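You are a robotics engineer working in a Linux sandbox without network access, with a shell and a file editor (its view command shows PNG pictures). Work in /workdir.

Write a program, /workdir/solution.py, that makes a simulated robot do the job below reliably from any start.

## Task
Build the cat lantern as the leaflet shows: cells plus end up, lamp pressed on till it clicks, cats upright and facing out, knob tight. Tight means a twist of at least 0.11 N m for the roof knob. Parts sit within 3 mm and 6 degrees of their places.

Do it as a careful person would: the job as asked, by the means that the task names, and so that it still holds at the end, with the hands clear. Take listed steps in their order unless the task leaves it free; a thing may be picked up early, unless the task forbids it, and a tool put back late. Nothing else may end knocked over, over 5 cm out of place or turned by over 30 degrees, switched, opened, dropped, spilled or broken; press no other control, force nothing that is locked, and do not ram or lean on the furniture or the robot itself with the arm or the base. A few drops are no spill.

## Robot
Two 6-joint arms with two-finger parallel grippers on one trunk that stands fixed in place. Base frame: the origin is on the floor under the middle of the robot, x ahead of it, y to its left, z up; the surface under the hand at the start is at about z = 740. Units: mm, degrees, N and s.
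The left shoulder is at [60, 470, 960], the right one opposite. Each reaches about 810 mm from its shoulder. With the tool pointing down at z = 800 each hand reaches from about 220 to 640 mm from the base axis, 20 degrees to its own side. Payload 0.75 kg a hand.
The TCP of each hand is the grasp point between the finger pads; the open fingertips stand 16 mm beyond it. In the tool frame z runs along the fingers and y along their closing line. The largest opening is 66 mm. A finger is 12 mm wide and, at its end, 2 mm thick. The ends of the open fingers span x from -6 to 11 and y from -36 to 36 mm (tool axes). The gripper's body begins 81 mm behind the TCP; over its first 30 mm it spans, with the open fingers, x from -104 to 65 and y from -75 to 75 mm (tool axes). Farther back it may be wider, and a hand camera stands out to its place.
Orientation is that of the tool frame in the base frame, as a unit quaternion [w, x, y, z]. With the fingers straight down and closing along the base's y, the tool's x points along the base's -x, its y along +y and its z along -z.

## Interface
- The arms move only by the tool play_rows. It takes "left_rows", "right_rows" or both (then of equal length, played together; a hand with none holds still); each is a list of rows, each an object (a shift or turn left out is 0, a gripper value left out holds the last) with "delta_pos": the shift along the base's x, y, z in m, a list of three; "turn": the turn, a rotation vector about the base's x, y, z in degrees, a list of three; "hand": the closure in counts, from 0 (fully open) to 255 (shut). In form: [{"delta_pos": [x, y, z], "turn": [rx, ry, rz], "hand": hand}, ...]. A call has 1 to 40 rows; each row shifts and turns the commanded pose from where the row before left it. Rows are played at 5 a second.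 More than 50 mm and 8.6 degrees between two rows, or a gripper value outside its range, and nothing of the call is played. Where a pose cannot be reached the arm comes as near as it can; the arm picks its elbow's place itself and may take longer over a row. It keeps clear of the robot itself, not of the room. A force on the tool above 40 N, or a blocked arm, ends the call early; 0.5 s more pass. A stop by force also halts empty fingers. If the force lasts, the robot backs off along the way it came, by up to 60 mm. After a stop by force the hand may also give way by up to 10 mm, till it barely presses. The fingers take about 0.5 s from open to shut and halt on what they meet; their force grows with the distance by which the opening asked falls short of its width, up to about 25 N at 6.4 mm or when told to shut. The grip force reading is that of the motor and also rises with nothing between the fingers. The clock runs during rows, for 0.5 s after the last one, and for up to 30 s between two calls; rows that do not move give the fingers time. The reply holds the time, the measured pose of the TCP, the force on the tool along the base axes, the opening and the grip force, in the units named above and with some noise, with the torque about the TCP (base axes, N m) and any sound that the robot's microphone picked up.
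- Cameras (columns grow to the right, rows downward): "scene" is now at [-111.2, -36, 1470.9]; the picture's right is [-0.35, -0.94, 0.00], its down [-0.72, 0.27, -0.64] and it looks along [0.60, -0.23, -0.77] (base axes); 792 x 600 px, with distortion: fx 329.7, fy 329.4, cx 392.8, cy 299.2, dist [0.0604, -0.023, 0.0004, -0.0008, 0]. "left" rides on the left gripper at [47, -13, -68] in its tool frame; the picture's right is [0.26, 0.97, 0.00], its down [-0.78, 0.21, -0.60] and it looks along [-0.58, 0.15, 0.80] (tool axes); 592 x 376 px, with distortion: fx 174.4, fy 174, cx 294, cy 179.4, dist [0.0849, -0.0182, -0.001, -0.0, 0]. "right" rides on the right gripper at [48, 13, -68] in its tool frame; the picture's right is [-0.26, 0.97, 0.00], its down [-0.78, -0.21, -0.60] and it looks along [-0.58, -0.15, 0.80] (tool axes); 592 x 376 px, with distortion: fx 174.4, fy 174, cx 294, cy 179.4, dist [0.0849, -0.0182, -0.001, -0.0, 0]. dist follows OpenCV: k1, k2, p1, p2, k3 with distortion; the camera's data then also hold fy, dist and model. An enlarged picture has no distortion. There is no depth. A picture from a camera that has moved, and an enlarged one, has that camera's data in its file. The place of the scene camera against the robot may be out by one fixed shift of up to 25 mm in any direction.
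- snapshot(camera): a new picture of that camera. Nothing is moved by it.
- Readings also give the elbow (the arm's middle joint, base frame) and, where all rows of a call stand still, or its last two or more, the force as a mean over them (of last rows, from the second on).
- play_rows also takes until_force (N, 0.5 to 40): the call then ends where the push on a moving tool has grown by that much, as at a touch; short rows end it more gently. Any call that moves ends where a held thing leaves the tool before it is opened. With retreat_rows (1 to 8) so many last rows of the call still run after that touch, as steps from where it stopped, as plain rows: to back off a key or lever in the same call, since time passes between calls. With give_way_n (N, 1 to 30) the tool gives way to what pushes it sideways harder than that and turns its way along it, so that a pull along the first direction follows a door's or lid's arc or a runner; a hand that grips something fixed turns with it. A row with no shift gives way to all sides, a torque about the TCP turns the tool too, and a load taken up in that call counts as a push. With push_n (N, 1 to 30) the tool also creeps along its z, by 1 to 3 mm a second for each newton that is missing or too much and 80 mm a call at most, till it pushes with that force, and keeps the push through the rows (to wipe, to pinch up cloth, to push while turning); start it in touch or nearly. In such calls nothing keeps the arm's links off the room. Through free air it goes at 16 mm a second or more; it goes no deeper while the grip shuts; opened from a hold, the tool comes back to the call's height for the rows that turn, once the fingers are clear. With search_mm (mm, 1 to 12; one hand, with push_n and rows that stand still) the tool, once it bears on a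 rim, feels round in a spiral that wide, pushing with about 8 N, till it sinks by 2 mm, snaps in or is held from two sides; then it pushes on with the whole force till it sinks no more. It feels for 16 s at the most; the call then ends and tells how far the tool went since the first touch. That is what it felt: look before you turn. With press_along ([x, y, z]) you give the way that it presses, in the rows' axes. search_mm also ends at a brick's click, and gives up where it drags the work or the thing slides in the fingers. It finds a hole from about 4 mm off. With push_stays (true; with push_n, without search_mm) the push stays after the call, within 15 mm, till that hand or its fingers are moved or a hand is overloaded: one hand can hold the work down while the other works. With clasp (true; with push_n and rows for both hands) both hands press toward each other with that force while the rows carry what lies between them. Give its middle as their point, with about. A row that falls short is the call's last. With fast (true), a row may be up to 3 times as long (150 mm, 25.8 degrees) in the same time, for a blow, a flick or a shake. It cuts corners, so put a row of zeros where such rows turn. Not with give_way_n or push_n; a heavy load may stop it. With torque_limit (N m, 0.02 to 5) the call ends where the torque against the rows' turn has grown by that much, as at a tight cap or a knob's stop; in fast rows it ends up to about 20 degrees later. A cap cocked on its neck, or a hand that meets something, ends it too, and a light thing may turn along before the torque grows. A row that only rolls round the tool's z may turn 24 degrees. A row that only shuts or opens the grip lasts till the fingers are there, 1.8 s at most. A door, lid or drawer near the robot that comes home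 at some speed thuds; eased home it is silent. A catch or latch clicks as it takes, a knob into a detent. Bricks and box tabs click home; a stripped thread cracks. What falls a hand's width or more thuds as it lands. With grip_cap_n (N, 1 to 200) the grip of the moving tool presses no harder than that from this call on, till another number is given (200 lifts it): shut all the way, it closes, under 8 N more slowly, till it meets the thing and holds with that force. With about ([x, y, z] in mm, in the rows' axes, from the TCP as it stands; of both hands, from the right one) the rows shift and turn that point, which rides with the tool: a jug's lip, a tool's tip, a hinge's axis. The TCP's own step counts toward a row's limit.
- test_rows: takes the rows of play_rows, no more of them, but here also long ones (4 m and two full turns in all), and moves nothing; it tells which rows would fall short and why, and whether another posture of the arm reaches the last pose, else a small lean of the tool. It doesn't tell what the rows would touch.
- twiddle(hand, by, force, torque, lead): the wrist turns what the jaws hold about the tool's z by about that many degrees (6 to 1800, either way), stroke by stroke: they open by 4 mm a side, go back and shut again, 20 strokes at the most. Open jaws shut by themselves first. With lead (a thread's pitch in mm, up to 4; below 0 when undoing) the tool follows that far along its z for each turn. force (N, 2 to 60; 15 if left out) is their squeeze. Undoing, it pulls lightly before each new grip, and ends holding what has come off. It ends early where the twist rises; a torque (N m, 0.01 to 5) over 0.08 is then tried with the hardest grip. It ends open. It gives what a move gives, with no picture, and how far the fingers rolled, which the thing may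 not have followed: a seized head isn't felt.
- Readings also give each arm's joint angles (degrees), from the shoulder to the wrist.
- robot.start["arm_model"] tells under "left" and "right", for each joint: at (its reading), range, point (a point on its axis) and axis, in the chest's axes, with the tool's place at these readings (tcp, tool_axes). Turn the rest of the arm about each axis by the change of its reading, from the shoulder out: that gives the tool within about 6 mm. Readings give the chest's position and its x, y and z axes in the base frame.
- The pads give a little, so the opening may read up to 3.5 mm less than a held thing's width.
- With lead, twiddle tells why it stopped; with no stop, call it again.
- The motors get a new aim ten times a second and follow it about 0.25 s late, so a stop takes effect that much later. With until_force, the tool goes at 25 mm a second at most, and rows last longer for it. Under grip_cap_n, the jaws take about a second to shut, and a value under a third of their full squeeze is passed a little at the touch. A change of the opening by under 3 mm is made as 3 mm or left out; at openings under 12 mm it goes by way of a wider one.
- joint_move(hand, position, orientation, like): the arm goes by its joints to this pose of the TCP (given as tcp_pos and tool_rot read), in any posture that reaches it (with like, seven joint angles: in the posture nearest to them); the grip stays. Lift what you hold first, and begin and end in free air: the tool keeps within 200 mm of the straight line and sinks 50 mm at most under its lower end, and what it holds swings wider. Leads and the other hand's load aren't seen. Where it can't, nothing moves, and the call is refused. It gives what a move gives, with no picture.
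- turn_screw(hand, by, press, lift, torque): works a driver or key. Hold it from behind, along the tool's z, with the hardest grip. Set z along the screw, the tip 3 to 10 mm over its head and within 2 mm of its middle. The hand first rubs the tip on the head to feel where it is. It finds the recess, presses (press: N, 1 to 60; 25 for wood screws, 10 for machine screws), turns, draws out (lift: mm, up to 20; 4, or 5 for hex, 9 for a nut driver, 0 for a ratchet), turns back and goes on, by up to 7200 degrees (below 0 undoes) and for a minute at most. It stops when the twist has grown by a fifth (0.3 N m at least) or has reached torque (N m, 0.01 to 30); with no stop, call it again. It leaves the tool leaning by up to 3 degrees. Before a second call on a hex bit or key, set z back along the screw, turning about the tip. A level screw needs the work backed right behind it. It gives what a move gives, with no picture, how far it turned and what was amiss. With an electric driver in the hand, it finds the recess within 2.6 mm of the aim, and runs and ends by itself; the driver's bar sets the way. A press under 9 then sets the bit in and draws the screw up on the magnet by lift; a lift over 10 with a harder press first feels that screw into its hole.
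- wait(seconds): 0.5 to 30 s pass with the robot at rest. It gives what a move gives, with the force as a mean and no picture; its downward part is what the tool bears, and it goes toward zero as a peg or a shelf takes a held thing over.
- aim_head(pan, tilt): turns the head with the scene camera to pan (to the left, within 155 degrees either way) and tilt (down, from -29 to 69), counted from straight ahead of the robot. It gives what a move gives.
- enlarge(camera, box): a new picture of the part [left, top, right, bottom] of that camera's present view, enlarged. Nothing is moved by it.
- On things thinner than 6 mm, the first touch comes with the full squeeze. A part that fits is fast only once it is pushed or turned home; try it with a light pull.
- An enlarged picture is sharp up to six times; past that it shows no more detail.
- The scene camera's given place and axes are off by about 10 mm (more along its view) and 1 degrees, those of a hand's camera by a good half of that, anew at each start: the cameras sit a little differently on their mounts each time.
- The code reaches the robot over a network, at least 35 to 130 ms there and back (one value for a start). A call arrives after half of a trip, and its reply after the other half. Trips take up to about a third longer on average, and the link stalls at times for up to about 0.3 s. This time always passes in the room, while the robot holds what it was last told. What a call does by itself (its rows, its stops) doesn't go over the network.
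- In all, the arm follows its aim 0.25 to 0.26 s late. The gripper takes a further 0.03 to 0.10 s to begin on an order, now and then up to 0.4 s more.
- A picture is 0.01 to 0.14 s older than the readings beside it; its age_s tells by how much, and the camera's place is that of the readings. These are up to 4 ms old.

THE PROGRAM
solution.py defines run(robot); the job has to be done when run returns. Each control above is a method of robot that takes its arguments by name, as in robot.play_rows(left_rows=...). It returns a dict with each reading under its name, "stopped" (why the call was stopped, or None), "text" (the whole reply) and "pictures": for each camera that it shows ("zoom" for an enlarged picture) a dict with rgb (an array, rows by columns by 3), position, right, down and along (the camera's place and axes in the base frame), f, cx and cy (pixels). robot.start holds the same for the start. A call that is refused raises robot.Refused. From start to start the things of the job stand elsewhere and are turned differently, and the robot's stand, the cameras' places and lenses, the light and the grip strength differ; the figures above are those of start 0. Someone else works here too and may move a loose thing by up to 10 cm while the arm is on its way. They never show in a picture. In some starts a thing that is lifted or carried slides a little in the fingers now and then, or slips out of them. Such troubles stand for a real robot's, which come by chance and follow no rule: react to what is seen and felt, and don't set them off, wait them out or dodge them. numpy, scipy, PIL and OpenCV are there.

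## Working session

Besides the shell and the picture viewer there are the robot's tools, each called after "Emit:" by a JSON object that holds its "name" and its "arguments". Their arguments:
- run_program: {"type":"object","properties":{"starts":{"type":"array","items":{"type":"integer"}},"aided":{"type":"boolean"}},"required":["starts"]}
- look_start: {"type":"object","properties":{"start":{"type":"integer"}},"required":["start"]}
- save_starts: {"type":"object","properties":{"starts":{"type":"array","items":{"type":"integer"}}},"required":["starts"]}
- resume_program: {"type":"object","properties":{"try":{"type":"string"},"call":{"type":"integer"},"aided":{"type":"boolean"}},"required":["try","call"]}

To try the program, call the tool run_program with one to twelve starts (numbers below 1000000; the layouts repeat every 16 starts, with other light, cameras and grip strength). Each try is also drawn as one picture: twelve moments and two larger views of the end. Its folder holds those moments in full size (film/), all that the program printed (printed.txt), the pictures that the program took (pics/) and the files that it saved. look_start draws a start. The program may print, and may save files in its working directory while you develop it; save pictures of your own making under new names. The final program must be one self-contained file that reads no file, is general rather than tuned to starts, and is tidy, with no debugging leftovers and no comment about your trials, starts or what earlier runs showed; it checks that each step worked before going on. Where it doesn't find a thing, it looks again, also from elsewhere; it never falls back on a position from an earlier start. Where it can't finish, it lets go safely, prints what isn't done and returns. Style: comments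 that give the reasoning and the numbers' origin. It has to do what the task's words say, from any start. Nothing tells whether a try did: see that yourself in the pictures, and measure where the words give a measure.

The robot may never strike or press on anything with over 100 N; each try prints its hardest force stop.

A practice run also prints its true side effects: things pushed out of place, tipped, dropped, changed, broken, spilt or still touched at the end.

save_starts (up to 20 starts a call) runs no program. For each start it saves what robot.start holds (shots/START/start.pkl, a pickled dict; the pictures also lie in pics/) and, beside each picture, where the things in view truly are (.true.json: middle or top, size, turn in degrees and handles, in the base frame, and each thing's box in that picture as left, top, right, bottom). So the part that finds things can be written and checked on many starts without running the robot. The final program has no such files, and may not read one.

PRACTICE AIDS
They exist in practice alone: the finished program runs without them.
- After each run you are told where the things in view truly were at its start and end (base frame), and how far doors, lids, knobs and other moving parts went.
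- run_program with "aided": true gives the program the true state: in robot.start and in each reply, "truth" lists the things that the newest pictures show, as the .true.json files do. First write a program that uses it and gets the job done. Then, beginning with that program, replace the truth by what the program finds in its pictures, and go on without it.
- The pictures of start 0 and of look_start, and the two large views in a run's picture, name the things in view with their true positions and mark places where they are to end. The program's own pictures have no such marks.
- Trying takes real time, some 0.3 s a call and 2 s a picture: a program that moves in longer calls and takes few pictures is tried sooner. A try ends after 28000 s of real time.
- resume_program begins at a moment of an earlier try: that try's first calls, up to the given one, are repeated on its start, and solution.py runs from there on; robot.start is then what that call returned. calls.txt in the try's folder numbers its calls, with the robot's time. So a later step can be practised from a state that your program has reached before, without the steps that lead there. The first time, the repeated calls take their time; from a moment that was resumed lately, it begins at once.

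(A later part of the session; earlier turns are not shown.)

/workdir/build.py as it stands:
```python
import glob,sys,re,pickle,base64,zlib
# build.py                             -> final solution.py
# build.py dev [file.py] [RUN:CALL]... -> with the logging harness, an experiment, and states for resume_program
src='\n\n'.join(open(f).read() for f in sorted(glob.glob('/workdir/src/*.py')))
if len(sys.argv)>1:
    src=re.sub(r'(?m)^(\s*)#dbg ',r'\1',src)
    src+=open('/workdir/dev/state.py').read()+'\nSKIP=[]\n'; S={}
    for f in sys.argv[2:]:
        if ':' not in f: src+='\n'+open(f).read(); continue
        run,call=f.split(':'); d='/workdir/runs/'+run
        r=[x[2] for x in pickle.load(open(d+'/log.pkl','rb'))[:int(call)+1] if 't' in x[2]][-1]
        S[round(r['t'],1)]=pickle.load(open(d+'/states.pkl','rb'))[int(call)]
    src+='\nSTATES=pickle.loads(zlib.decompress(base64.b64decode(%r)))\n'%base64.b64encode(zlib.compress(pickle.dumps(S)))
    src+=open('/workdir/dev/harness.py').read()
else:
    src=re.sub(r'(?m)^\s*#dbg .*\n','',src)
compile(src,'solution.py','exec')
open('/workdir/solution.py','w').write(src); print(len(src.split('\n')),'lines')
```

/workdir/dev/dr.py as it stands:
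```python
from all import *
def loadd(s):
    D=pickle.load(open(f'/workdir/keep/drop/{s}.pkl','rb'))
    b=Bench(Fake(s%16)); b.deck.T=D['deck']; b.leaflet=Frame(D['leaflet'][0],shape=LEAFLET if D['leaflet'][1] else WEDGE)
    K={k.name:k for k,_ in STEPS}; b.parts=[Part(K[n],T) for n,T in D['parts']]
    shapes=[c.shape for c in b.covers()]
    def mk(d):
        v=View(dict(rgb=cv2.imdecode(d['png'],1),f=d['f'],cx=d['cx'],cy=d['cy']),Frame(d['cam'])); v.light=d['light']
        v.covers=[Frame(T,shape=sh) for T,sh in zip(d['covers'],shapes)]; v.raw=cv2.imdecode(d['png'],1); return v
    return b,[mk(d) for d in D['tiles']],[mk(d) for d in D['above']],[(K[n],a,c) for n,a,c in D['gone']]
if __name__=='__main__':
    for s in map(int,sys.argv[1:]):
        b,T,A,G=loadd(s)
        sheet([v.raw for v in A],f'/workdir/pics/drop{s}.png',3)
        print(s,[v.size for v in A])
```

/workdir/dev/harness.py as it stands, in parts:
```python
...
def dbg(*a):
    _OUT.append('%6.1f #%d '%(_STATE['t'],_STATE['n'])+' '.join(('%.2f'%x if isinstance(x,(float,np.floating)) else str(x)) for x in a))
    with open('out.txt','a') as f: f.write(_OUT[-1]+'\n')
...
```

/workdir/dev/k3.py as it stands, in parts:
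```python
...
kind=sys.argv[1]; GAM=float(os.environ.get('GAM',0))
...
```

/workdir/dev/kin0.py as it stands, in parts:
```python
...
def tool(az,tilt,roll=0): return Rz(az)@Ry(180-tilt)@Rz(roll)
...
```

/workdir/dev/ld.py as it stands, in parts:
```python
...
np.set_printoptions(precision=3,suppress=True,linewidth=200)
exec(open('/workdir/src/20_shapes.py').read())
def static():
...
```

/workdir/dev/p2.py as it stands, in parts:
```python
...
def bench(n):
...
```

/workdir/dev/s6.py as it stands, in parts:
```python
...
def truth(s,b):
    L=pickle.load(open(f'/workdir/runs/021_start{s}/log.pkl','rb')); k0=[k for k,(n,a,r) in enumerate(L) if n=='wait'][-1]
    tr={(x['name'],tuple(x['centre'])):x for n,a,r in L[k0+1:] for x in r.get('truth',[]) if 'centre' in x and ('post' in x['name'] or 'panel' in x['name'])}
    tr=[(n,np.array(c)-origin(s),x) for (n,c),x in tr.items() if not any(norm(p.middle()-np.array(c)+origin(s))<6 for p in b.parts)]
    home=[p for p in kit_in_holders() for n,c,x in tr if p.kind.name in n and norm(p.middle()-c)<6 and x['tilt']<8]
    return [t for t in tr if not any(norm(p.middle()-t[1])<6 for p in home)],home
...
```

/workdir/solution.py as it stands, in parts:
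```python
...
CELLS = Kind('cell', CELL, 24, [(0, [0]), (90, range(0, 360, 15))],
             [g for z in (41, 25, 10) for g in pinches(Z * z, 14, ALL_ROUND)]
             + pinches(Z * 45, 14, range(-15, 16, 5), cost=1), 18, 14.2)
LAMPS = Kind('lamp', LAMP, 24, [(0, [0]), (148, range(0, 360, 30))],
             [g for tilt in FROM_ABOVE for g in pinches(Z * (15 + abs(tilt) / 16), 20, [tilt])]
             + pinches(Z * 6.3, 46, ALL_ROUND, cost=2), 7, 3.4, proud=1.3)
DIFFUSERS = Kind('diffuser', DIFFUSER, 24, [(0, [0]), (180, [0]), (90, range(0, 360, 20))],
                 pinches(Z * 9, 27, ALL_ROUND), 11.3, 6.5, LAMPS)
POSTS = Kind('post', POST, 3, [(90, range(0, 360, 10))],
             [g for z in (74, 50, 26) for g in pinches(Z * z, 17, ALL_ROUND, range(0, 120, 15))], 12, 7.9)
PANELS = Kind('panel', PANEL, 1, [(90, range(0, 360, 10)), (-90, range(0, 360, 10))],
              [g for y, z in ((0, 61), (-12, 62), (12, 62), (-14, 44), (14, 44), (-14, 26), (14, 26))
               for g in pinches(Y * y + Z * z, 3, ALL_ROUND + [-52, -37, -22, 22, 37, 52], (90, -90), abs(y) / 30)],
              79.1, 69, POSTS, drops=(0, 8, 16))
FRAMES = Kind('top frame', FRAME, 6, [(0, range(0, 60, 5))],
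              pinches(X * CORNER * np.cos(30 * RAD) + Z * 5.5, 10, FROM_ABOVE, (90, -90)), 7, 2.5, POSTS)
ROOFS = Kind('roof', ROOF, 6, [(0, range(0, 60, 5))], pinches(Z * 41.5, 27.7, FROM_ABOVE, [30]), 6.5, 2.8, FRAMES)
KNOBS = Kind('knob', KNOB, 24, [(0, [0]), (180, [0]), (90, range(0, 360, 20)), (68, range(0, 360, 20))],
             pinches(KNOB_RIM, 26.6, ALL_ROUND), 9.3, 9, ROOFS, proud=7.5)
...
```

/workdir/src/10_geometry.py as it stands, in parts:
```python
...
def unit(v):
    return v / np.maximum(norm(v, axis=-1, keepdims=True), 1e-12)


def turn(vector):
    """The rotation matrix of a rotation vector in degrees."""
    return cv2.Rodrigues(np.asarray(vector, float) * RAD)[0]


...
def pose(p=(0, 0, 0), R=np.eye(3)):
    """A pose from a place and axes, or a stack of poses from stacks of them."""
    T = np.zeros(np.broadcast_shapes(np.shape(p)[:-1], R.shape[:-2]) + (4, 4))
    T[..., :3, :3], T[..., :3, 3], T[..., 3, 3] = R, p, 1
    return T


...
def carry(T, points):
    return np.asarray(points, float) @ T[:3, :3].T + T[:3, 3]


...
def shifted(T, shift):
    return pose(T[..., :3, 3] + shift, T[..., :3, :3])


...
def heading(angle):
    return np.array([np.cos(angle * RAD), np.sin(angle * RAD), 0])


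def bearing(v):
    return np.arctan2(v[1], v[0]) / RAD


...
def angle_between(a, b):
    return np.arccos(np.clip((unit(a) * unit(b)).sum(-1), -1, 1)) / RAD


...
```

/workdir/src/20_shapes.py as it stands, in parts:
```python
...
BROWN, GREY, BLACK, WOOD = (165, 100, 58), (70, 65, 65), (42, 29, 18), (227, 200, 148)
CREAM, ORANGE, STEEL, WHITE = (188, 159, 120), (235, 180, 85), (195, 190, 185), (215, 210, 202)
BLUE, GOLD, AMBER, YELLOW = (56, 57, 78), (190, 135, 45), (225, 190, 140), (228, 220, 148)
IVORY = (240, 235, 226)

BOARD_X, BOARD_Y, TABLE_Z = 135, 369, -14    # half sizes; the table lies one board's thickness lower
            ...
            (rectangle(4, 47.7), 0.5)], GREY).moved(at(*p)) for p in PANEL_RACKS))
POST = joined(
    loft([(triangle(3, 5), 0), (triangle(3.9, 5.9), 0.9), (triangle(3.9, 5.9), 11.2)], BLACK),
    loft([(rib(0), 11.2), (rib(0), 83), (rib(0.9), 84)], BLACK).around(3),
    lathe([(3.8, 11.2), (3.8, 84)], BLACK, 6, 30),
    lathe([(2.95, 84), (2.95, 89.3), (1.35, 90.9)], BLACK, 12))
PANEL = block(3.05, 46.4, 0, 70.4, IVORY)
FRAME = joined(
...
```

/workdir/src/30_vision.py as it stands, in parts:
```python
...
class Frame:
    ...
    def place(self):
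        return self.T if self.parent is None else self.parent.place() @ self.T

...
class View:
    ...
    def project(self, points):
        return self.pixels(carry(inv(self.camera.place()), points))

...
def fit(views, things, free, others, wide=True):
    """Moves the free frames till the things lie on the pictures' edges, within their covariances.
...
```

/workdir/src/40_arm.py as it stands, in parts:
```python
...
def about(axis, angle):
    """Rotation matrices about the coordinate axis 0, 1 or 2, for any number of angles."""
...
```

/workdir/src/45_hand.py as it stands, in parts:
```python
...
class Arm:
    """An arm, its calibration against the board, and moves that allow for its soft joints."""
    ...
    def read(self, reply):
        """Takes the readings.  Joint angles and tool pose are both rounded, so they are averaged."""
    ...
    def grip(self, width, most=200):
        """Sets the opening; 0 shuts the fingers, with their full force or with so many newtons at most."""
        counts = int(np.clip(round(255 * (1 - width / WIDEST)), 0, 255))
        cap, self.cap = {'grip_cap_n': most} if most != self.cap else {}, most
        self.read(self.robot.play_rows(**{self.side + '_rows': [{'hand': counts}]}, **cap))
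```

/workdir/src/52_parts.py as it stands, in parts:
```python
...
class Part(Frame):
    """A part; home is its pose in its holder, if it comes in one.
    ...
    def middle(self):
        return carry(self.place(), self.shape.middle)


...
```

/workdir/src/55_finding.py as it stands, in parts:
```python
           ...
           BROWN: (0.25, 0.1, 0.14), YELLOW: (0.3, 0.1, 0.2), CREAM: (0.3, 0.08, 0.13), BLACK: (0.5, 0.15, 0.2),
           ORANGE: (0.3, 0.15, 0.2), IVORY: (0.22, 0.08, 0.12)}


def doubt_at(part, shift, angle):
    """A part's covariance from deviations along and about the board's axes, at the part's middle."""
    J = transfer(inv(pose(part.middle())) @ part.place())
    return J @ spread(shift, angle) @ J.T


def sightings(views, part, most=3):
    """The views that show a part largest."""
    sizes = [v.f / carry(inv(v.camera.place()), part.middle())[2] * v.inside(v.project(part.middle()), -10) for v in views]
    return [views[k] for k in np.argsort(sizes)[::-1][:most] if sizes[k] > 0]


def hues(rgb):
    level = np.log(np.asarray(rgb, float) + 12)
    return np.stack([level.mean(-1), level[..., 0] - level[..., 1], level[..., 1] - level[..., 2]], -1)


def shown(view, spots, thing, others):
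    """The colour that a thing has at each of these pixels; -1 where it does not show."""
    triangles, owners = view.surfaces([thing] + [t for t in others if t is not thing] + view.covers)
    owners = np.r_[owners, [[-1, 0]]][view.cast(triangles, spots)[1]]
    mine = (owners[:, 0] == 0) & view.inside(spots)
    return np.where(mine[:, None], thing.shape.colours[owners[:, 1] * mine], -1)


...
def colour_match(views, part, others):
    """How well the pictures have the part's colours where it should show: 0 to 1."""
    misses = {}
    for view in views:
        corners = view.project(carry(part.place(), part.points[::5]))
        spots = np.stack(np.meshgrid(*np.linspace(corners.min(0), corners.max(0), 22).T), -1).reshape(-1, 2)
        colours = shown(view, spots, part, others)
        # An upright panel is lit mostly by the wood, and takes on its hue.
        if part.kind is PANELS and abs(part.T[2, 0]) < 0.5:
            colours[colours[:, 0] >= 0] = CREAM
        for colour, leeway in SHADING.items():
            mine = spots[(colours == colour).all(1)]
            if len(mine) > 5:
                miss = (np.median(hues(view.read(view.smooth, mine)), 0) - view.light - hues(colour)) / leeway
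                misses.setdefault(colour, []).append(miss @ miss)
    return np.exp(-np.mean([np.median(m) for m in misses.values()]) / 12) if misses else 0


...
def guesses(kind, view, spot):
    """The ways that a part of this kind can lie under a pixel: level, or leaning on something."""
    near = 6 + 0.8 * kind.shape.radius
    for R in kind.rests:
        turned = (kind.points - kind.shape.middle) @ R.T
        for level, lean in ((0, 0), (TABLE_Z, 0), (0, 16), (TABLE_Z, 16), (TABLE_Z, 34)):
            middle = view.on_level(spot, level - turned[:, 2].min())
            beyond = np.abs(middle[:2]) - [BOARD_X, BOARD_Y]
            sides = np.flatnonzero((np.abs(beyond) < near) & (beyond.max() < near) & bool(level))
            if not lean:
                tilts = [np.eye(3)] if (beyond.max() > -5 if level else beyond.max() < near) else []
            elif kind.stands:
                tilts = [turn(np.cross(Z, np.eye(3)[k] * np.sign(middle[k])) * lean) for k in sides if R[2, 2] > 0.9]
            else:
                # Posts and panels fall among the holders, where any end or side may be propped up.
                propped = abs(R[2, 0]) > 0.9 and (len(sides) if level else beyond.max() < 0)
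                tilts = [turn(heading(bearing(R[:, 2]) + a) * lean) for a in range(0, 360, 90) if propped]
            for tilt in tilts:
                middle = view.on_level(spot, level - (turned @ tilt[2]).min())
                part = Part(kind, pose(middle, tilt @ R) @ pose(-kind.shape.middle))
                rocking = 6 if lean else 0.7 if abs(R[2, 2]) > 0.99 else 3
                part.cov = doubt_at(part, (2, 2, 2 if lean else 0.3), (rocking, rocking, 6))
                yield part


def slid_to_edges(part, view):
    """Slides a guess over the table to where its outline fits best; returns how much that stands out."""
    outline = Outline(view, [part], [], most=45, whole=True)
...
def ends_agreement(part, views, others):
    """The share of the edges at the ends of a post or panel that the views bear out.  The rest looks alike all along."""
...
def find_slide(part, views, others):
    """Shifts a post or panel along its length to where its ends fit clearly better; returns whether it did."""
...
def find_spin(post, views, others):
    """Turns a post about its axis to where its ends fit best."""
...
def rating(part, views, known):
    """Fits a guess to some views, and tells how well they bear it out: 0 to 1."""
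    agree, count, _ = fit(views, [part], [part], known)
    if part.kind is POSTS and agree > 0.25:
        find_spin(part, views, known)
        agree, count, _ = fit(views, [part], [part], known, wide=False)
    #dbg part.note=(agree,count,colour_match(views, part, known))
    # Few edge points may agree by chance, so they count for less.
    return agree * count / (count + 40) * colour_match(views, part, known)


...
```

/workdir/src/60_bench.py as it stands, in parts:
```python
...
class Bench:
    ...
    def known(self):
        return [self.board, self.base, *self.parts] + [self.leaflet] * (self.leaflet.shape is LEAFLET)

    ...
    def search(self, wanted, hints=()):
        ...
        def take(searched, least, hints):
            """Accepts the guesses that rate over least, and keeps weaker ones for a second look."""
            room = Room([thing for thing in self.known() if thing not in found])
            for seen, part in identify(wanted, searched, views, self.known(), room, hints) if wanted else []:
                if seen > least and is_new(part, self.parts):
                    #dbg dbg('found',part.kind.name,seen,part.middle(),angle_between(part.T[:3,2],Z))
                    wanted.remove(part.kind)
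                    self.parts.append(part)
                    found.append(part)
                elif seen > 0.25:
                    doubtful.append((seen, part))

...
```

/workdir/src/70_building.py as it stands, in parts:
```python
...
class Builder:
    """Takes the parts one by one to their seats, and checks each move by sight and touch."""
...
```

View /workdir/pics/a.png

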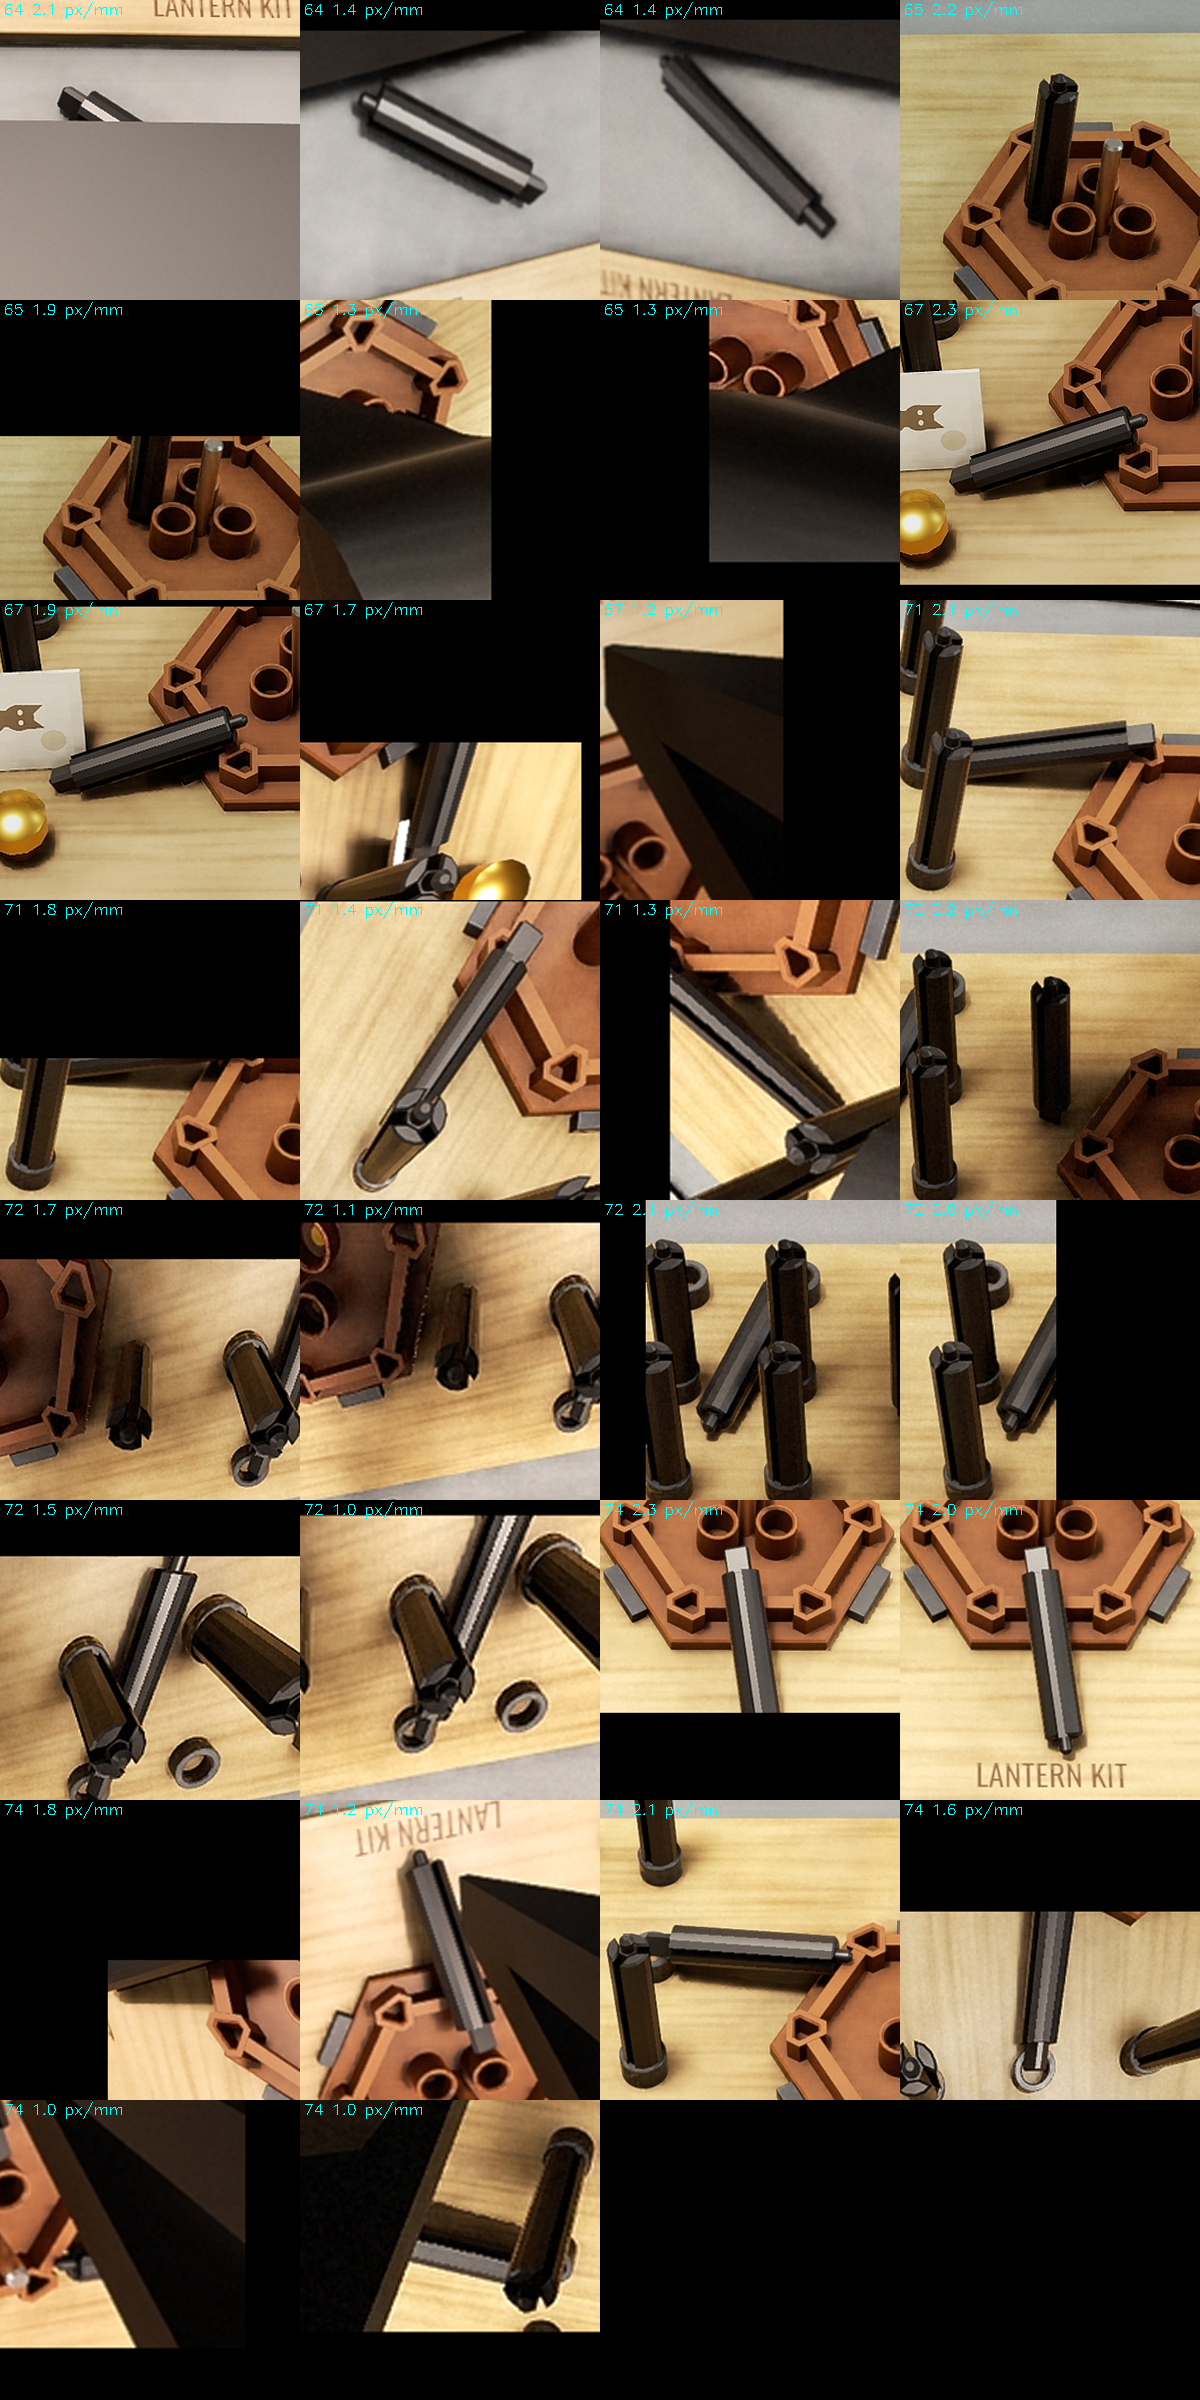

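```bash
cd /workdir/dev && cat /tmp/s5.out | tail -n +25; cat > s7.py <<'E'
# true poses of the dropped posts (fitted from the truth), their colours and scores; flipped too
from s6 import *
R={}
for s in map(int,sys.argv[1:]):
    b,T,V,G=loadd(s); tr,home=truth(s,b)
    for p in home: p.cov=doubt_at(p,(2,2,.7),(2,3,3)); fit(sightings(T+V,p),[p],[p],b.known()); b.parts.append(p)
    for n,c,x in tr:
        if 'post' not in n: continue
        res=[]
        for yaw in range(0,360,12) if x['tilt']>5 else [0]:
            p=Part(POSTS,pose(c,about(2,yaw)@about(1,x['tilt']))@pose(-POST.middle)); p.cov=doubt_at(p,1,(3,3,6) ); vs=sightings(T+V,p)
            a,n_,_=fit(vs,[p],[p],b.known()); res.append((a,p.T))
        p.T=max(res,key=lambda r:r[0])[1]; out=[]
        for flip in (0,180):
            p.T=p.T@pose(POST.middle,turn(X*flip))@pose(-POST.middle); p.cov=doubt_at(p,1,3)
            fit(vs,[p],[p],b.known()); find_slide(p,vs,b.known()); find_spin(p,vs,b.known()); a,n_,_=fit(vs,[p],[p],b.known(),wide=False)
            out.append((ends_agreement(p,vs,b.known()),a,p.T))
        p.T=max(out,key=lambda r:r[0])[2]; cols=[]
        for view in vs:
            corners = view.project(carry(p.place(), p.points[::5]))
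            spots = np.stack(np.meshgrid(*np.linspace(corners.min(0), corners.max(0), 22).T), -1).reshape(-1, 2)
            mine=spots[shown(view, spots, p, b.known())[:,0]>=0]
            if len(mine)>5: cols.append(np.median(hues(view.read(view.smooth, mine)), 0) - view.light)
        print(s,c,x['tilt'],'->',p.middle(),'%.0f'%angle_between(p.T[:3,2],Z),[np.round(o[:2],2) for o in out],*cols,flush=True)
        R.setdefault(s,[]).append(p.T)
print(hues(BLACK),hues(GREY),hues(BROWN))
pickle.dump(R,open('../keep/drop/posts.pkl','wb'))
E
pkill -f s5.py; python s7.py 64 65 67 71 72 74
```

```text
    post 0.17 [  0.52 385.     0.39] [ -0.56 358.75   5.61] tilt 92 
    131 s
67 [('corner post', array([-40.,  66.,  19.]), 72), ('cat panel', array([-26., 131.,  22.]), 90)]
    panel 0.68 [  0.85 302.     0.95] [-15.34 146.22  12.21] tilt 98 
    panel 0.66 [  0.8  347.     0.98] [-17.26 132.61  10.15] tilt 85 TRUE 14.8
    panel 0.45 [  0.65 251.     0.84] [-23.34 144.93   8.75] tilt 93 
    panel 0.32 [  0.65 150.     0.65] [-184.73  550.9   -12.46] tilt 90 
    panel 0.30 [  0.52 211.     0.72] [ -97.82 -137.01    2.  ] tilt 90 
    48 s
64 [-187.   35.   -6.] 90 -> [-187.51   35.36   -3.21] 90 [array([0.5 , 0.54]), array([0.26, 0.45])] [4.89 0.08 0.09] [4.25 0.06 0.07] [4.41 0.03 0.  ]
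65 [ 8. 25. 53.] 0 -> [ 8.07 25.11 53.36] 0 [array([0.43, 0.54]), array([0.19, 0.48])] [3.36 0.34 0.21] [3.14 0.4  0.17]
67 [-40.  66.  19.] 72 -> [-38.22  66.95  16.78] 72 [array([0.52, 0.82]), array([0.26, 0.53])] [4.08 0.09 0.02] [4.05 0.11 0.06] [3.89 0.13 0.11]
71 [46. 68. 19.] 107 -> [46.73 68.47 18.83] 107 [array([0.59, 0.78]), array([0.34, 0.67])] [3.99 0.15 0.11] [3.78 0.31 0.45] [4.42 0.13 0.12]
72 [33. 72. 45.] 0 -> [30.85 71.55 47.28] 0 [array([0.27, 0.38]), array([0.2 , 0.24])] [3.08 0.24 0.09] [4.69 0.25 0.34] [3.58 0.28 0.42]
72 [ 59. 141.  12.] 97 -> [ 59.46 141.55  12.77] 96 [array([0.31, 0.57]), array([0.25, 0.53])] [4.31 0.08 0.  ] [4.24 0.09 0.03] [4.51 0.08 0.04]
74 [-72.   0.  21.] 110 -> [-72.24  -0.62  21.7 ] 108 [array([0.61, 0.73]), array([0.26, 0.7 ])] [4.43 0.08 0.05] [4.41 0.09 0.08] [3.95 0.27 0.41]
74 [41. 78. 20.] 86 -> [41.26 78.39 20.37] 85 [array([0.45, 0.62]), array([0.3 , 0.67])] [4.4  0.12 0.09] [4.29 0.1  0.09] [4.38 0.12 0.09]
[3.7  0.28 0.31] [4.36 0.06 0.  ] [4.71 0.46 0.47]
```

```bash
cd /workdir && grep -H -n "left the\|leaves\|slipped\|no longer" runs/0{13,18,19,20}_start*/out.txt keep/0{13,19}*/out.txt 2>/dev/null | cut -c1-220 | sort -u | head -20; grep -h "TROUBLE" runs/020_start*/out.txt | cut -c1-120 | head -30
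```

```text
runs/020_start74/out.txt:760:1391.0 #948    reply play_rows stopped in row 40 (right hand): the held thing left the tool; the commanded pose is now the measured one []
runs/020_start77/out.txt:702:1180.6 #875    reply play_rows stopped in row 5 (right hand): the held thing left the tool; the commanded pose is now the measured one []
 565.9 #328 TROUBLE the post has moved
 701.0 #439 TROUBLE the post does not go into its seat
 782.2 #509 TROUBLE the post does not go into its seat
 861.0 #579 TROUBLE the post does not go into its seat
 872.1 #588 TROUBLE the post has moved
 996.0 #682 TROUBLE the post does not go into its seat
1090.9 #758 TROUBLE the post does not go into its seat
1102.5 #767 TROUBLE the post has moved
1068.1 #718 TROUBLE the panel does not sit right
 212.1 #88 TROUBLE the cell does not sit right
 831.0 #601 TROUBLE the panel does not go into its seat
 921.8 #676 TROUBLE the panel does not go into its seat
1015.1 #751 TROUBLE the panel does not go into its seat
 209.1 #97 TROUBLE the cell does not sit right
 768.7 #519 TROUBLE the panel does not sit right
1180.6 #875 TROUBLE the knob is not where it was
 929.5 #675 TROUBLE the panel does not sit right
```

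```bash
cd /workdir && sed -n 745,775p runs/020_start74/out.txt | cut -c1-200; echo ------; sed -n 692,712p runs/020_start77/out.txt | cut -c1-200; echo -----; grep -n "TROUBLE\|GAVE" runs/019_start51/out.txt | head; for r in runs/013*; do grep -H "TROUBLE\|GAVE" $r/out.txt | head -5; done 2>/dev/null
```

```text
1336.0 #928   reached [0. 0. 0.] [-1.76 -0.39 -0.32 -0.07  0.11 -0.15] [ 0.2  0.5 -1.1]
1337.4 #929   reached [0.88 0.19 0.16] [-0.73 -1.15 -1.34  0.02  0.29 -0.38] [ 3.8  5.  -0.4]
1338.8 #930   reached [1.25 0.77 0.83] [-0.19 -0.93 -1.44 -0.03  0.47 -0.38] [2.7 1.9 0.8]
1340.1 #931   reached [1.34 1.23 1.55] [-0.4  -1.33  1.36 -0.01  0.12 -0.37] [6.6 9.2 2.3]
1341.9 #932 gripped knob 25.80 [-0.19 -0.88  2.17  0.    0.2  -0.3 ] [ 8.5 10.5  1.1]
1341.9 #932 KNOB 1.19 0.11 lean 0.13 False
1354.5 #934 STROKE right 320 [ -0.85   0.59 141.68] [ 53.52  42.51  51.78  -1.58  86.16 157.51] 0.05 [-0.5 -1.4 -0.2] None
1359.2 #937 travel right 1 [  53.58   43.43   41.77   -1.37   95.62 -161.33] 
1370.2 #940   tool right 0.76 234 [-0.17  0.3   0.04 -0.03  0.03  0.02]
1370.2 #942   measure knob [(0.91, 115), (0.82, 170)] [0.78 0.74] [ 0.09 -0.22 -1.16 -0.18 -0.12 -0.21]
1375.2 #944   reached [0. 0. 0.] [-1.62 -1.   -3.47  0.11  0.31 -0.5 ] [-0.4 -0.7  0.8]
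1376.7 #945   reached [0.81 0.5  1.73] [-0.95 -1.2  -0.06 -0.02  0.24 -0.52] [5.6 6.4 2.1]
1378.0 #946   reached [1.28 1.1  1.76] [-0.32 -1.44 -0.36  0.07  0.42 -0.51] [ 6.9 11.   1.3]
1379.8 #947 gripped knob 26.10 [-1.08 -0.52 -0.55 -0.04  0.22 -0.44] [-7.3 -9.   0.7]
1379.8 #947 KNOB 0.03 0.21 lean 0.34 False
1391.0 #948    reply play_rows stopped in row 40 (right hand): the held thing left the tool; the commanded pose is now the measured one []
1391.0 #948 STROKE right 320 [ -1.52  -0.51 141.51] [ 53.92  42.07  51.85  -1.61  86.17 158.  ] -0.02 [-0.4 -1.9  0.9] stopped in row 40 (r
1395.7 #951 travel right 1 [  53.6    43.37   42.11   -1.37   95.29 -156.37] 
1406.6 #954   tool right 0.82 248 [-0.53  0.77  0.04  0.07  0.13  0.07]
1406.6 #956   measure knob [(0.91, 96), (0.93, 180)] [0.74 0.69] [ 0.01  0.63 -0.43 -0.43  0.21  0.17]
1411.3 #958   reached [0. 0. 0.] [-0.04 -0.08  0.71  0.05 -0.05 -0.05] [-1.1 -1.7 -1.9]
1412.3 #959 gripped knob 25.50 [-0.04 -0.08  0.62  0.05 -0.04 -0.05] [2.6 1.4 1.5]
1412.3 #959 KNOB -0.41 0.49 lean 0.49 True
1413.1 #960   twist -0.01 [ -3.46  -1.01 168.2 ] [0.4 0.2 0.4]
1413.8 #961   twist 0.10 [ -3.55  -1.   168.3 ] [0.7 1.3 1.6]
1414.6 #962   twist 0.15 [ -3.54  -0.98 168.32] [2.4 3.  3.7]
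1415.4 #963   twist 0.08 [ -3.55  -0.99 168.41] [-2.6 -4.6 -0.3]
1416.2 #964   twist 0.10 [ -3.55  -0.99 168.41] [2.3 3.8 2.6]
1416.9 #965   twist 0.14 [ -3.56  -0.99 168.41] [-3.6 -5.8  0.7]
1417.7 #966   twist 0.23 [ -3.45  -0.99 168.51] [-3.7 -6.9  0.2]
1418.5 #967   twist 0.27 [ -3.55  -0.98 168.51] [2.1 3.1 2.5]
------
1164.2 #865   measure roof [(0.84, 492), (0.84, 423)] [0.82 0.76] [ 0.07  0.36 -0.12 -0.26 -0.02 -0.05]
1164.2 #865 SEATED roof [ 0.16  0.38 -0.12 -0.26 -0.02 -0.1 ]
1164.2 #865   mem 271
1164.2 #865 CHOSE knob [-100.11   18.2    13.6 ] right tilt 30.00 [ 0. -0. 17.]
1167.3 #866 travel right 3 [ 64.57  22.03 117.73 -51.34  28.27  88.67] 
1171.6 #868   tool right 0.70 266 [ 0.13  0.57  0.24 -0.1  -0.01 -0.03]
1171.6 #870   measure knob [(0.9, 195)] [0.83] [ 0.39 -0.51 -0.87  0.04  0.19  2.04]
1176.4 #872   reached [0. 0. 0.] [-0.05 -1.18 -0.96  0.01  0.11  0.16] [ 0.2  0.8 -1.7]
1177.8 #873   reached [0.03 0.59 0.48] [ 1.13 -0.18 -0.4   0.07  0.2  -0.12] [ 0.1 -1.5 -1. ]
1178.8 #874 gripped knob 25.50 [ 0.89  0.8  -1.05 -0.02  0.21 -0.26] [-1.  -4.2 -0.4]
1180.6 #875    reply play_rows stopped in row 5 (right hand): the held thing left the tool; the commanded pose is now the measured one []
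1180.6 #875 TROUBLE the knob is not where it was
1180.6 #875 travel right 2 [ -5.7  -29.96 116.7    1.    83.31  -5.73] 
1185.9 #883 travel right 1 [ 39.06   9.42 109.16  14.76  64.1   39.81] 
1191.1 #885   tool right 0.84 156 [ 0.85 -0.33 -0.63  0.11  0.36  0.28]
1191.1 #885 travel right 1 [ -5.7  -29.96 116.7    1.    83.31  -5.73] 
1195.5 #886 travel left 1 [-54.93  40.72  60.47 -17.09  81.   -47.65] 
1200.7 #888   tool left 0.80 142 [ 0.13 -0.1  -0.4   0.04  0.11 -0.11]
1200.7 #888 found knob 0.60 [-100.57   19.35   13.34] 0.27
1200.7 #888 CHOSE knob [-100.57   19.35   13.34] right tilt 15.00 [ 0.  0. 17.]
1200.7 #888 travel left 1 [  5.7  -29.96 116.7   -1.    83.31   5.73] 
-----
276: 483.2 #326 TROUBLE the fingers did not get hold of the post
406: 651.5 #475 TROUBLE the post does not go into its seat
478: 729.1 #549 TROUBLE the post does not go into its seat
548: 804.3 #619 TROUBLE the post does not go into its seat
626: 891.1 #697 TROUBLE the post does not go into its seat
633: 893.4 #704 TROUBLE the post cannot be made out in the hand
683: 953.1 #757 TROUBLE the post cannot be made out in the hand
690: 963.9 #764 TROUBLE the post cannot be made out in the hand
697: 977.2 #771 TROUBLE the post cannot be made out in the hand
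725:1035.8 #813 TROUBLE the post cannot be made out in the hand
runs/013_start21/out.txt: 520.1 #399 TROUBLE the fingers did not get hold of the post
runs/013_start21/out.txt: 598.0 #468 TROUBLE the panel does not sit right
runs/013_start21/out.txt: 701.8 #545 TROUBLE the fingers did not get hold of the panel
runs/013_start21/out.txt: 871.7 #674 TROUBLE the fingers did not get hold of the panel
runs/013_start21/out.txt:1158.2 #806 TROUBLE the knob does not sit right
runs/013_start23/out.txt: 228.5 #121 TROUBLE the cell does not sit right
runs/013_start23/out.txt: 685.6 #562 TROUBLE the fingers did not get hold of the panel
runs/013_start23/out.txt: 740.8 #611 TROUBLE the fingers did not get hold of the panel
runs/013_start23/out.txt: 906.4 #764 TROUBLE the panel does not sit right
runs/013_start23/out.txt: 958.1 #807 TROUBLE the fingers did not get hold of the panel
runs/013_start24/out.txt: 768.9 #577 TROUBLE the panel does not go into its seat
runs/013_start24/out.txt: 790.8 #598 TROUBLE the panel does not sit right
runs/013_start24/out.txt: 860.6 #662 TROUBLE the panel does not go into its seat
runs/013_start24/out.txt: 988.5 #763 TROUBLE no clear way for the right arm
runs/013_start24/out.txt: 993.0 #769 TROUBLE no clear way for the right arm
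runs/013_start26/out.txt: 194.1 #88 TROUBLE the cell does not sit right
runs/013_start26/out.txt: 238.4 #125 TROUBLE the cell does not sit right
runs/013_start26/out.txt: 412.2 #274 TROUBLE the lamp does not go into its seat
runs/013_start26/out.txt: 434.1 #293 TROUBLE the lamp is not where it was
runs/013_start26/out.txt: 502.1 #323 GAVE UP a lamp is nowhere to be seen
```

```bash
cd /workdir && python - <<'E'
def sub(f,a,b,n=1):
    s=open(f).read(); assert s.count(a)>=1,(f,a); assert n==0 or s.count(a)==n,(f,a,s.count(a)); open(f,'w').write(s.replace(a,b))
f='src/20_shapes.py'
sub(f,'IVORY = (240, 235, 226)','IVORY, COAL = (240, 235, 226), (63, 57, 53)')
s=open(f).read(); a=s.index('POST = joined'); b=s.index('PANEL = block'); open(f,'w').write(s[:a]+s[a:b].replace('BLACK','COAL')+s[b:])
f='src/55_finding.py'
sub(f,'''           ORANGE: (0.3, 0.15, 0.2), IVORY: (0.22, 0.08, 0.12)}
''','''           ORANGE: (0.3, 0.15, 0.2), IVORY: (0.22, 0.08, 0.12), COAL: (0.35, 0.12, 0.15)}
''')
sub(f,'''        # An upright panel is lit mostly by the wood, and takes on its hue.
        if part.kind is PANELS and abs(part.T[2, 0]) < 0.5:
            colours[colours[:, 0] >= 0] = CREAM
''','''        # Upright faces are lit mostly by the wood, and take on its hue.
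        if part.kind is PANELS and abs(part.T[2, 0]) < 0.5 or part.kind is POSTS and abs(part.T[2, 2]) > 0.85:
            colours[colours[:, 0] >= 0] = CREAM if part.kind is PANELS else BLACK
''')
sub(f,'''        for level, lean in ((0, 0), (TABLE_Z, 0), (0, 16), (TABLE_Z, 16), (TABLE_Z, 34)):
''','''        for level, lean in ((0, 0), (TABLE_Z, 0), (0, 16), (TABLE_Z, 16), (TABLE_Z, 34), (0, 40), (0, 65)):
''')
sub(f,'''                tilts = [turn(heading(bearing(R[:, 2]) + a) * lean) for a in range(0, 360, 90) if propped]
''','''                ways = range(0, 360, 90) if kind is PANELS else (90, 270)
                tilts = [turn(heading(bearing(R[:, 2]) + way) * lean) for way in ways if propped]
''')
sub(f,'''                part.cov = doubt_at(part, (2, 2, 2 if lean else 0.3), (rocking, rocking, 6))
''','''                part.cov = doubt_at(part, (2, 2, 2 if lean else 0.3), (rocking, rocking, 6))
                if not kind.stands:
                    # They may also lie across other things, and so nearer to the camera.
                    ray = np.r_[unit(middle - view.camera.place()[:3, 3]) @ part.T[:3, :3], 0, 0, 0]
                    part.cov = part.cov + np.outer(6 * ray, 6 * ray)
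''')
sub(f,'''    if part.kind is POSTS and agree > 0.25:
        find_spin(part, views, known)
        agree, count, _ = fit(views, [part], [part], known, wide=False)
    #dbg part.note=(agree,count,colour_match(views, part, known))
    # Few edge points may agree by chance, so they count for less.
    return agree * count / (count + 40) * colour_match(views, part, known)
''','''    colour = colour_match(views, part, known)
    if part.kind is POSTS and agree * colour > 0.3:
        # Only its ends tell which way round a post lies.  Its grooves hardly show, so less has to agree.
        tried = []
        for part.T in (part.T, part.T @ pose(POST.middle, turn(X * 180)) @ pose(-POST.middle)):
            find_slide(part, views, known)
            find_spin(part, views, known)
            agree, count, _ = fit(views, [part], [part], known, wide=False)
            tried.append((0.4 * agree + 0.9 * ends_agreement(part, views, known), count, part.T))
        agree, count, part.T = max(tried, key=lambda t: t[0])
    #dbg part.note=(agree,count,colour)
    # Few edge points may agree by chance, so they count for less.
    return agree * count / (count + 40) * colour
''')
E
cd dev; (nohup python s5.py 64 67 72 > /tmp/s5a.out 2>&1 &); (nohup python s5.py 74 71 65 > /tmp/s5b.out 2>&1 &) ; sleep 570; cat /tmp/s5a.out /tmp/s5b.out
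```

```text
64 [('corner post', array([-187.,   35.,   -6.]), 90), ('cat panel', array([-47.,  96.,   1.]), 90)]
    panel 0.78 [  0.93 350.     0.99] [-47.38  96.06   1.61] tilt 89 TRUE 0.7
    panel 0.47 [  0.6  240.     0.95] [-13.62  90.81  35.13] tilt 154 
    panel 0.44 [  0.54 411.     0.94] [-56.41  81.22   5.69] tilt 89 
    panel 0.36 [  0.46 313.     0.94] [-43.45  82.36   2.25] tilt 89 TRUE 14.2
    panel 0.35 [  0.42 233.     0.95] [  8.15 265.13  36.  ] tilt 24 
    85 s
    post 0.58 [  0.69 580.     0.95] [-187.49   35.4    -3.23] tilt 90 TRUE 2.8
    post 0.18 [  0.38 428.     0.54] [  50.03 -372.86    0.41] tilt 90 
    post 0.14 [  0.27 353.     0.59] [-94.17 324.18  30.59] tilt 139 
    post 0.12 [  0.26 515.     0.51] [-122.08  302.31   13.61] tilt 126 
    post 0.11 [  0.28 549.     0.43] [ 97.8  157.32  40.58] tilt 0 
    382 s
67 [('corner post', array([-40.,  66.,  19.]), 72), ('cat panel', array([-26., 131.,  22.]), 90)]
    panel 0.44 [  0.83 428.     0.6 ] [-26.75 130.92  23.09] tilt 89 TRUE 1.3
    panel 0.40 [  0.47 247.     0.97] [ 16.   254.01  28.41] tilt 14 
    panel 0.33 [  0.4  429.     0.94] [-86.98 113.74  36.52] tilt 93 
    panel 0.32 [  0.65 153.     0.65] [-187.27  549.46  -12.7 ] tilt 90 
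    panel 0.30 [  0.46 191.     0.82] [110.28 356.6   24.6 ] tilt 157 
    95 s
74 [('corner post', array([-72.,   0.,  21.]), 110), ('corner post', array([41., 78., 20.]), 86), ('cat panel', array([-58., 189.,   1.]), 90)]
    panel 0.81 [  0.96 350.     0.99] [-57.76 189.02   1.62] tilt 90 TRUE 0.7
    panel 0.61 [  0.75 241.     0.99] [-100.68  169.9    33.38] tilt 154 
    panel 0.51 [  0.61 324.     0.99] [-41.39 192.13   2.02] tilt 90 
    panel 0.39 [  0.51 223.     0.96] [-1.49 92.   44.79] tilt 176 
    panel 0.37 [  0.49 268.     0.92] [43.87 90.51 23.74] tilt 92 
    110 s
    post 0.71 [  0.82 663.     0.97] [-72.61  -0.61  22.21] tilt 109 TRUE 1.5
    post 0.51 [  0.62 470.     0.94] [41.55 78.3  21.1 ] tilt 84 TRUE 1.3
    post 0.39 [  0.54 439.     0.84] [41.47 85.01 14.95] tilt 94 TRUE 8.7
    post 0.39 [  0.45 562.     0.96] [-84.83  -1.91  20.2 ] tilt 79 TRUE 13.0
    post 0.27 [  0.44 241.     0.74] [ 2.53 38.44 51.77] tilt 158 
    352 s
71 [('corner post', array([46., 68., 19.]), 107), ('cat panel', array([-54., 161.,   1.]), 90), ('cat panel', array([ 49., 261.,  41.]), 42), ('cat panel', array([105., 308.,  41.]), 38)]
    panel 0.78 [  0.94 286.     1.  ] [-53.82 160.39   1.2 ] tilt 89 TRUE 0.7
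    panel 0.44 [  0.57 235.     0.93] [-126.3   164.29   21.48] tilt 90 
    panel 0.33 [  0.63 226.     0.62] [  -4.53 -359.73    8.86] tilt 40 
    panel 0.24 [  0.4  199.     0.77] [ 57.54 307.74  22.09] tilt 90 
    panel 0.23 [  0.32 263.     0.84] [-110.27   30.5    33.43] tilt 86 
    103 s
```

```bash
cd /workdir && sed -i "s/abs(part.T\[2, 0\]) < 0.5 or part.kind is POSTS/abs(part.T[2, 0]) < 0.25 or part.kind is POSTS/" src/55_finding.py && cat > dev/x5.py <<'E'
# fault injection: the fingers let a post and a panel go during a lift or on the way
SKIP=[CELLS,LAMPS,DIFFUSERS,FRAMES,ROOFS,KNOBS]
Builder.tighten_knob=lambda s,k:None
_F={'n':{},'mode':None,'plan':None}
_pick=Builder.pick; _slide=Arm.slide; _swing=Arm.swing; _take=Builder.take
def pick(s,part,arm,grip,width):
    if _F['plan'] is None:
        r=_F['r']=np.random.default_rng(int(abs(s.bench.eye.T[0,3]*1000)))
        _F['plan']={(PANELS,int(r.integers(1,3))):'lift',(POSTS,int(r.integers(1,4))):'lift',(POSTS,int(r.integers(5,8))):'carry',(PANELS,int(r.integers(4,7))):'carry'}
    _F['n'][part.kind]=_F['n'].get(part.kind,0)+1
    _F['part'],_F['mode']=part,_F['plan'].get((part.kind,_F['n'][part.kind]))
    return _pick(s,part,arm,grip,width)
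def drop(arm):
    dbg('INJECT',_F['mode'],_F['part'].kind.name,_F['part'].middle()); _F['mode']=None
    arm.grip(_F['part'].width+12); arm.grip(0); return {'stopped':'injected'}
def slide(s,T,*a,**k):
    if _F['mode']=='lift' and _F['part'].parent is s.tool:
        _slide(s,shifted(s.tool.T,Z*_F['r'].uniform(16,30)),7); return drop(s)
    return _slide(s,T,*a,**k)
def swing(s,stops,*a):
    if _F['mode']=='carry' and _F['part'].parent is s.tool:
        _swing(s,[s.q+(stops[0]-s.q)*_F['r'].uniform(.2,.9)],*a); return drop(s)
    return _swing(s,stops,*a)
Builder.pick,Arm.slide,Arm.swing=pick,slide,swing
E
sleep 400; tail -n +17 /tmp/s5a.out; tail -n +17 /tmp/s5b.out; cat lg.sh
```

```text
    panel 0.33 [  0.4  429.     0.94] [-86.98 113.74  36.52] tilt 93 
    panel 0.32 [  0.65 153.     0.65] [-187.27  549.46  -12.7 ] tilt 90 
    panel 0.30 [  0.46 191.     0.82] [110.28 356.6   24.6 ] tilt 157 
    95 s
    post 0.70 [  0.79 767.     0.98] [-40.19  66.78  19.57] tilt 72 TRUE 1.0
    post 0.20 [  0.55 119.     0.51] [ 20.76 262.02  29.21] tilt 130 
    post 0.17 [  0.3  244.     0.72] [ 34.45 255.73  24.14] tilt 129 
    post 0.16 [  0.5  272.     0.39] [ 17.82 169.15   4.67] tilt 88 
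    post 0.16 [  0.43 138.     0.46] [ 26.99 170.07  43.51] tilt 43 
    147 s
72 [('corner post', array([33., 72., 45.]), 0), ('corner post', array([ 59., 141.,  12.]), 97), ('cat panel', array([-43., 231.,  10.]), 75)]
    panel 0.58 [  0.9  108.     0.93] [-48.13 231.8    4.56] tilt 89 TRUE 7.5
    panel 0.39 [ 0.81 74.    0.78] [-178.75  551.86  -13.66] tilt 91 
    panel 0.37 [  0.53 234.     0.85] [157.63 -54.82   1.75] tilt 89 
    panel 0.36 [  0.58 260.     0.77] [-109.05  -56.52   -0.06] tilt 90 
    panel 0.36 [ 0.78 60.    0.8 ] [-190.08  551.25  -12.92] tilt 90 
    113 s
    panel 0.33 [  0.63 226.     0.62] [  -4.53 -359.73    8.86] tilt 40 
    panel 0.24 [  0.4  199.     0.77] [ 57.54 307.74  22.09] tilt 90 
    panel 0.23 [  0.32 263.     0.84] [-110.27   30.5    33.43] tilt 86 
    103 s
    post 0.22 [  0.38 454.     0.68] [55.14 74.34 19.55] tilt 99 TRUE 11.1
    post 0.18 [  0.33 598.     0.59] [104.61 324.1   22.45] tilt 62 
    post 0.16 [  0.39 399.     0.48] [108.76 310.74  13.79] tilt 72 
    post 0.16 [  0.26 300.     0.68] [183.01 104.63  40.77] tilt 1 
    post 0.15 [  0.32 413.     0.54] [103.73 327.01  37.25] tilt 153 
    164 s
65 [('corner post', array([ 8., 25., 53.]), 0), ('cat panel', array([-66., 131.,   1.]), 90)]
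    panel 0.82 [  0.97 364.     0.99] [-65.78 130.64   1.62] tilt 89 TRUE 0.7
    panel 0.67 [  0.79 351.     0.99] [-74.17 129.9    6.4 ] tilt 76 TRUE 9.9
    panel 0.36 [  0.46 341.     0.91] [-100.64  -56.64   15.45] tilt 90 
    panel 0.34 [  0.43 334.     0.93] [-76.55 227.76  23.1 ] tilt 93 
    panel 0.28 [  0.39 232.     0.89] [ 70.58 360.65  22.21] tilt 90 
    119 s
#!/bin/bash
# lg.sh RUN [from to] : compact log
grep -v -E "  tool |travel|reached|  cal |surprise|  board " runs/$1*/out.txt | awk -v a=${2:-0} -v b=${3:-99999} '{n=substr($2,2)+0; if(n>=a&&n<=b)print}' | sed -E 's/ +/ /g; s/\[ /[/g' | cut -c1-170
```

```bash
cd /workdir && pkill -f s5.py; sed -i "s/elif seen > 0.25:/elif seen > 0.2:/" src/60_bench.py && python build.py dev dev/x5.py
```

```text
2550 lines
```

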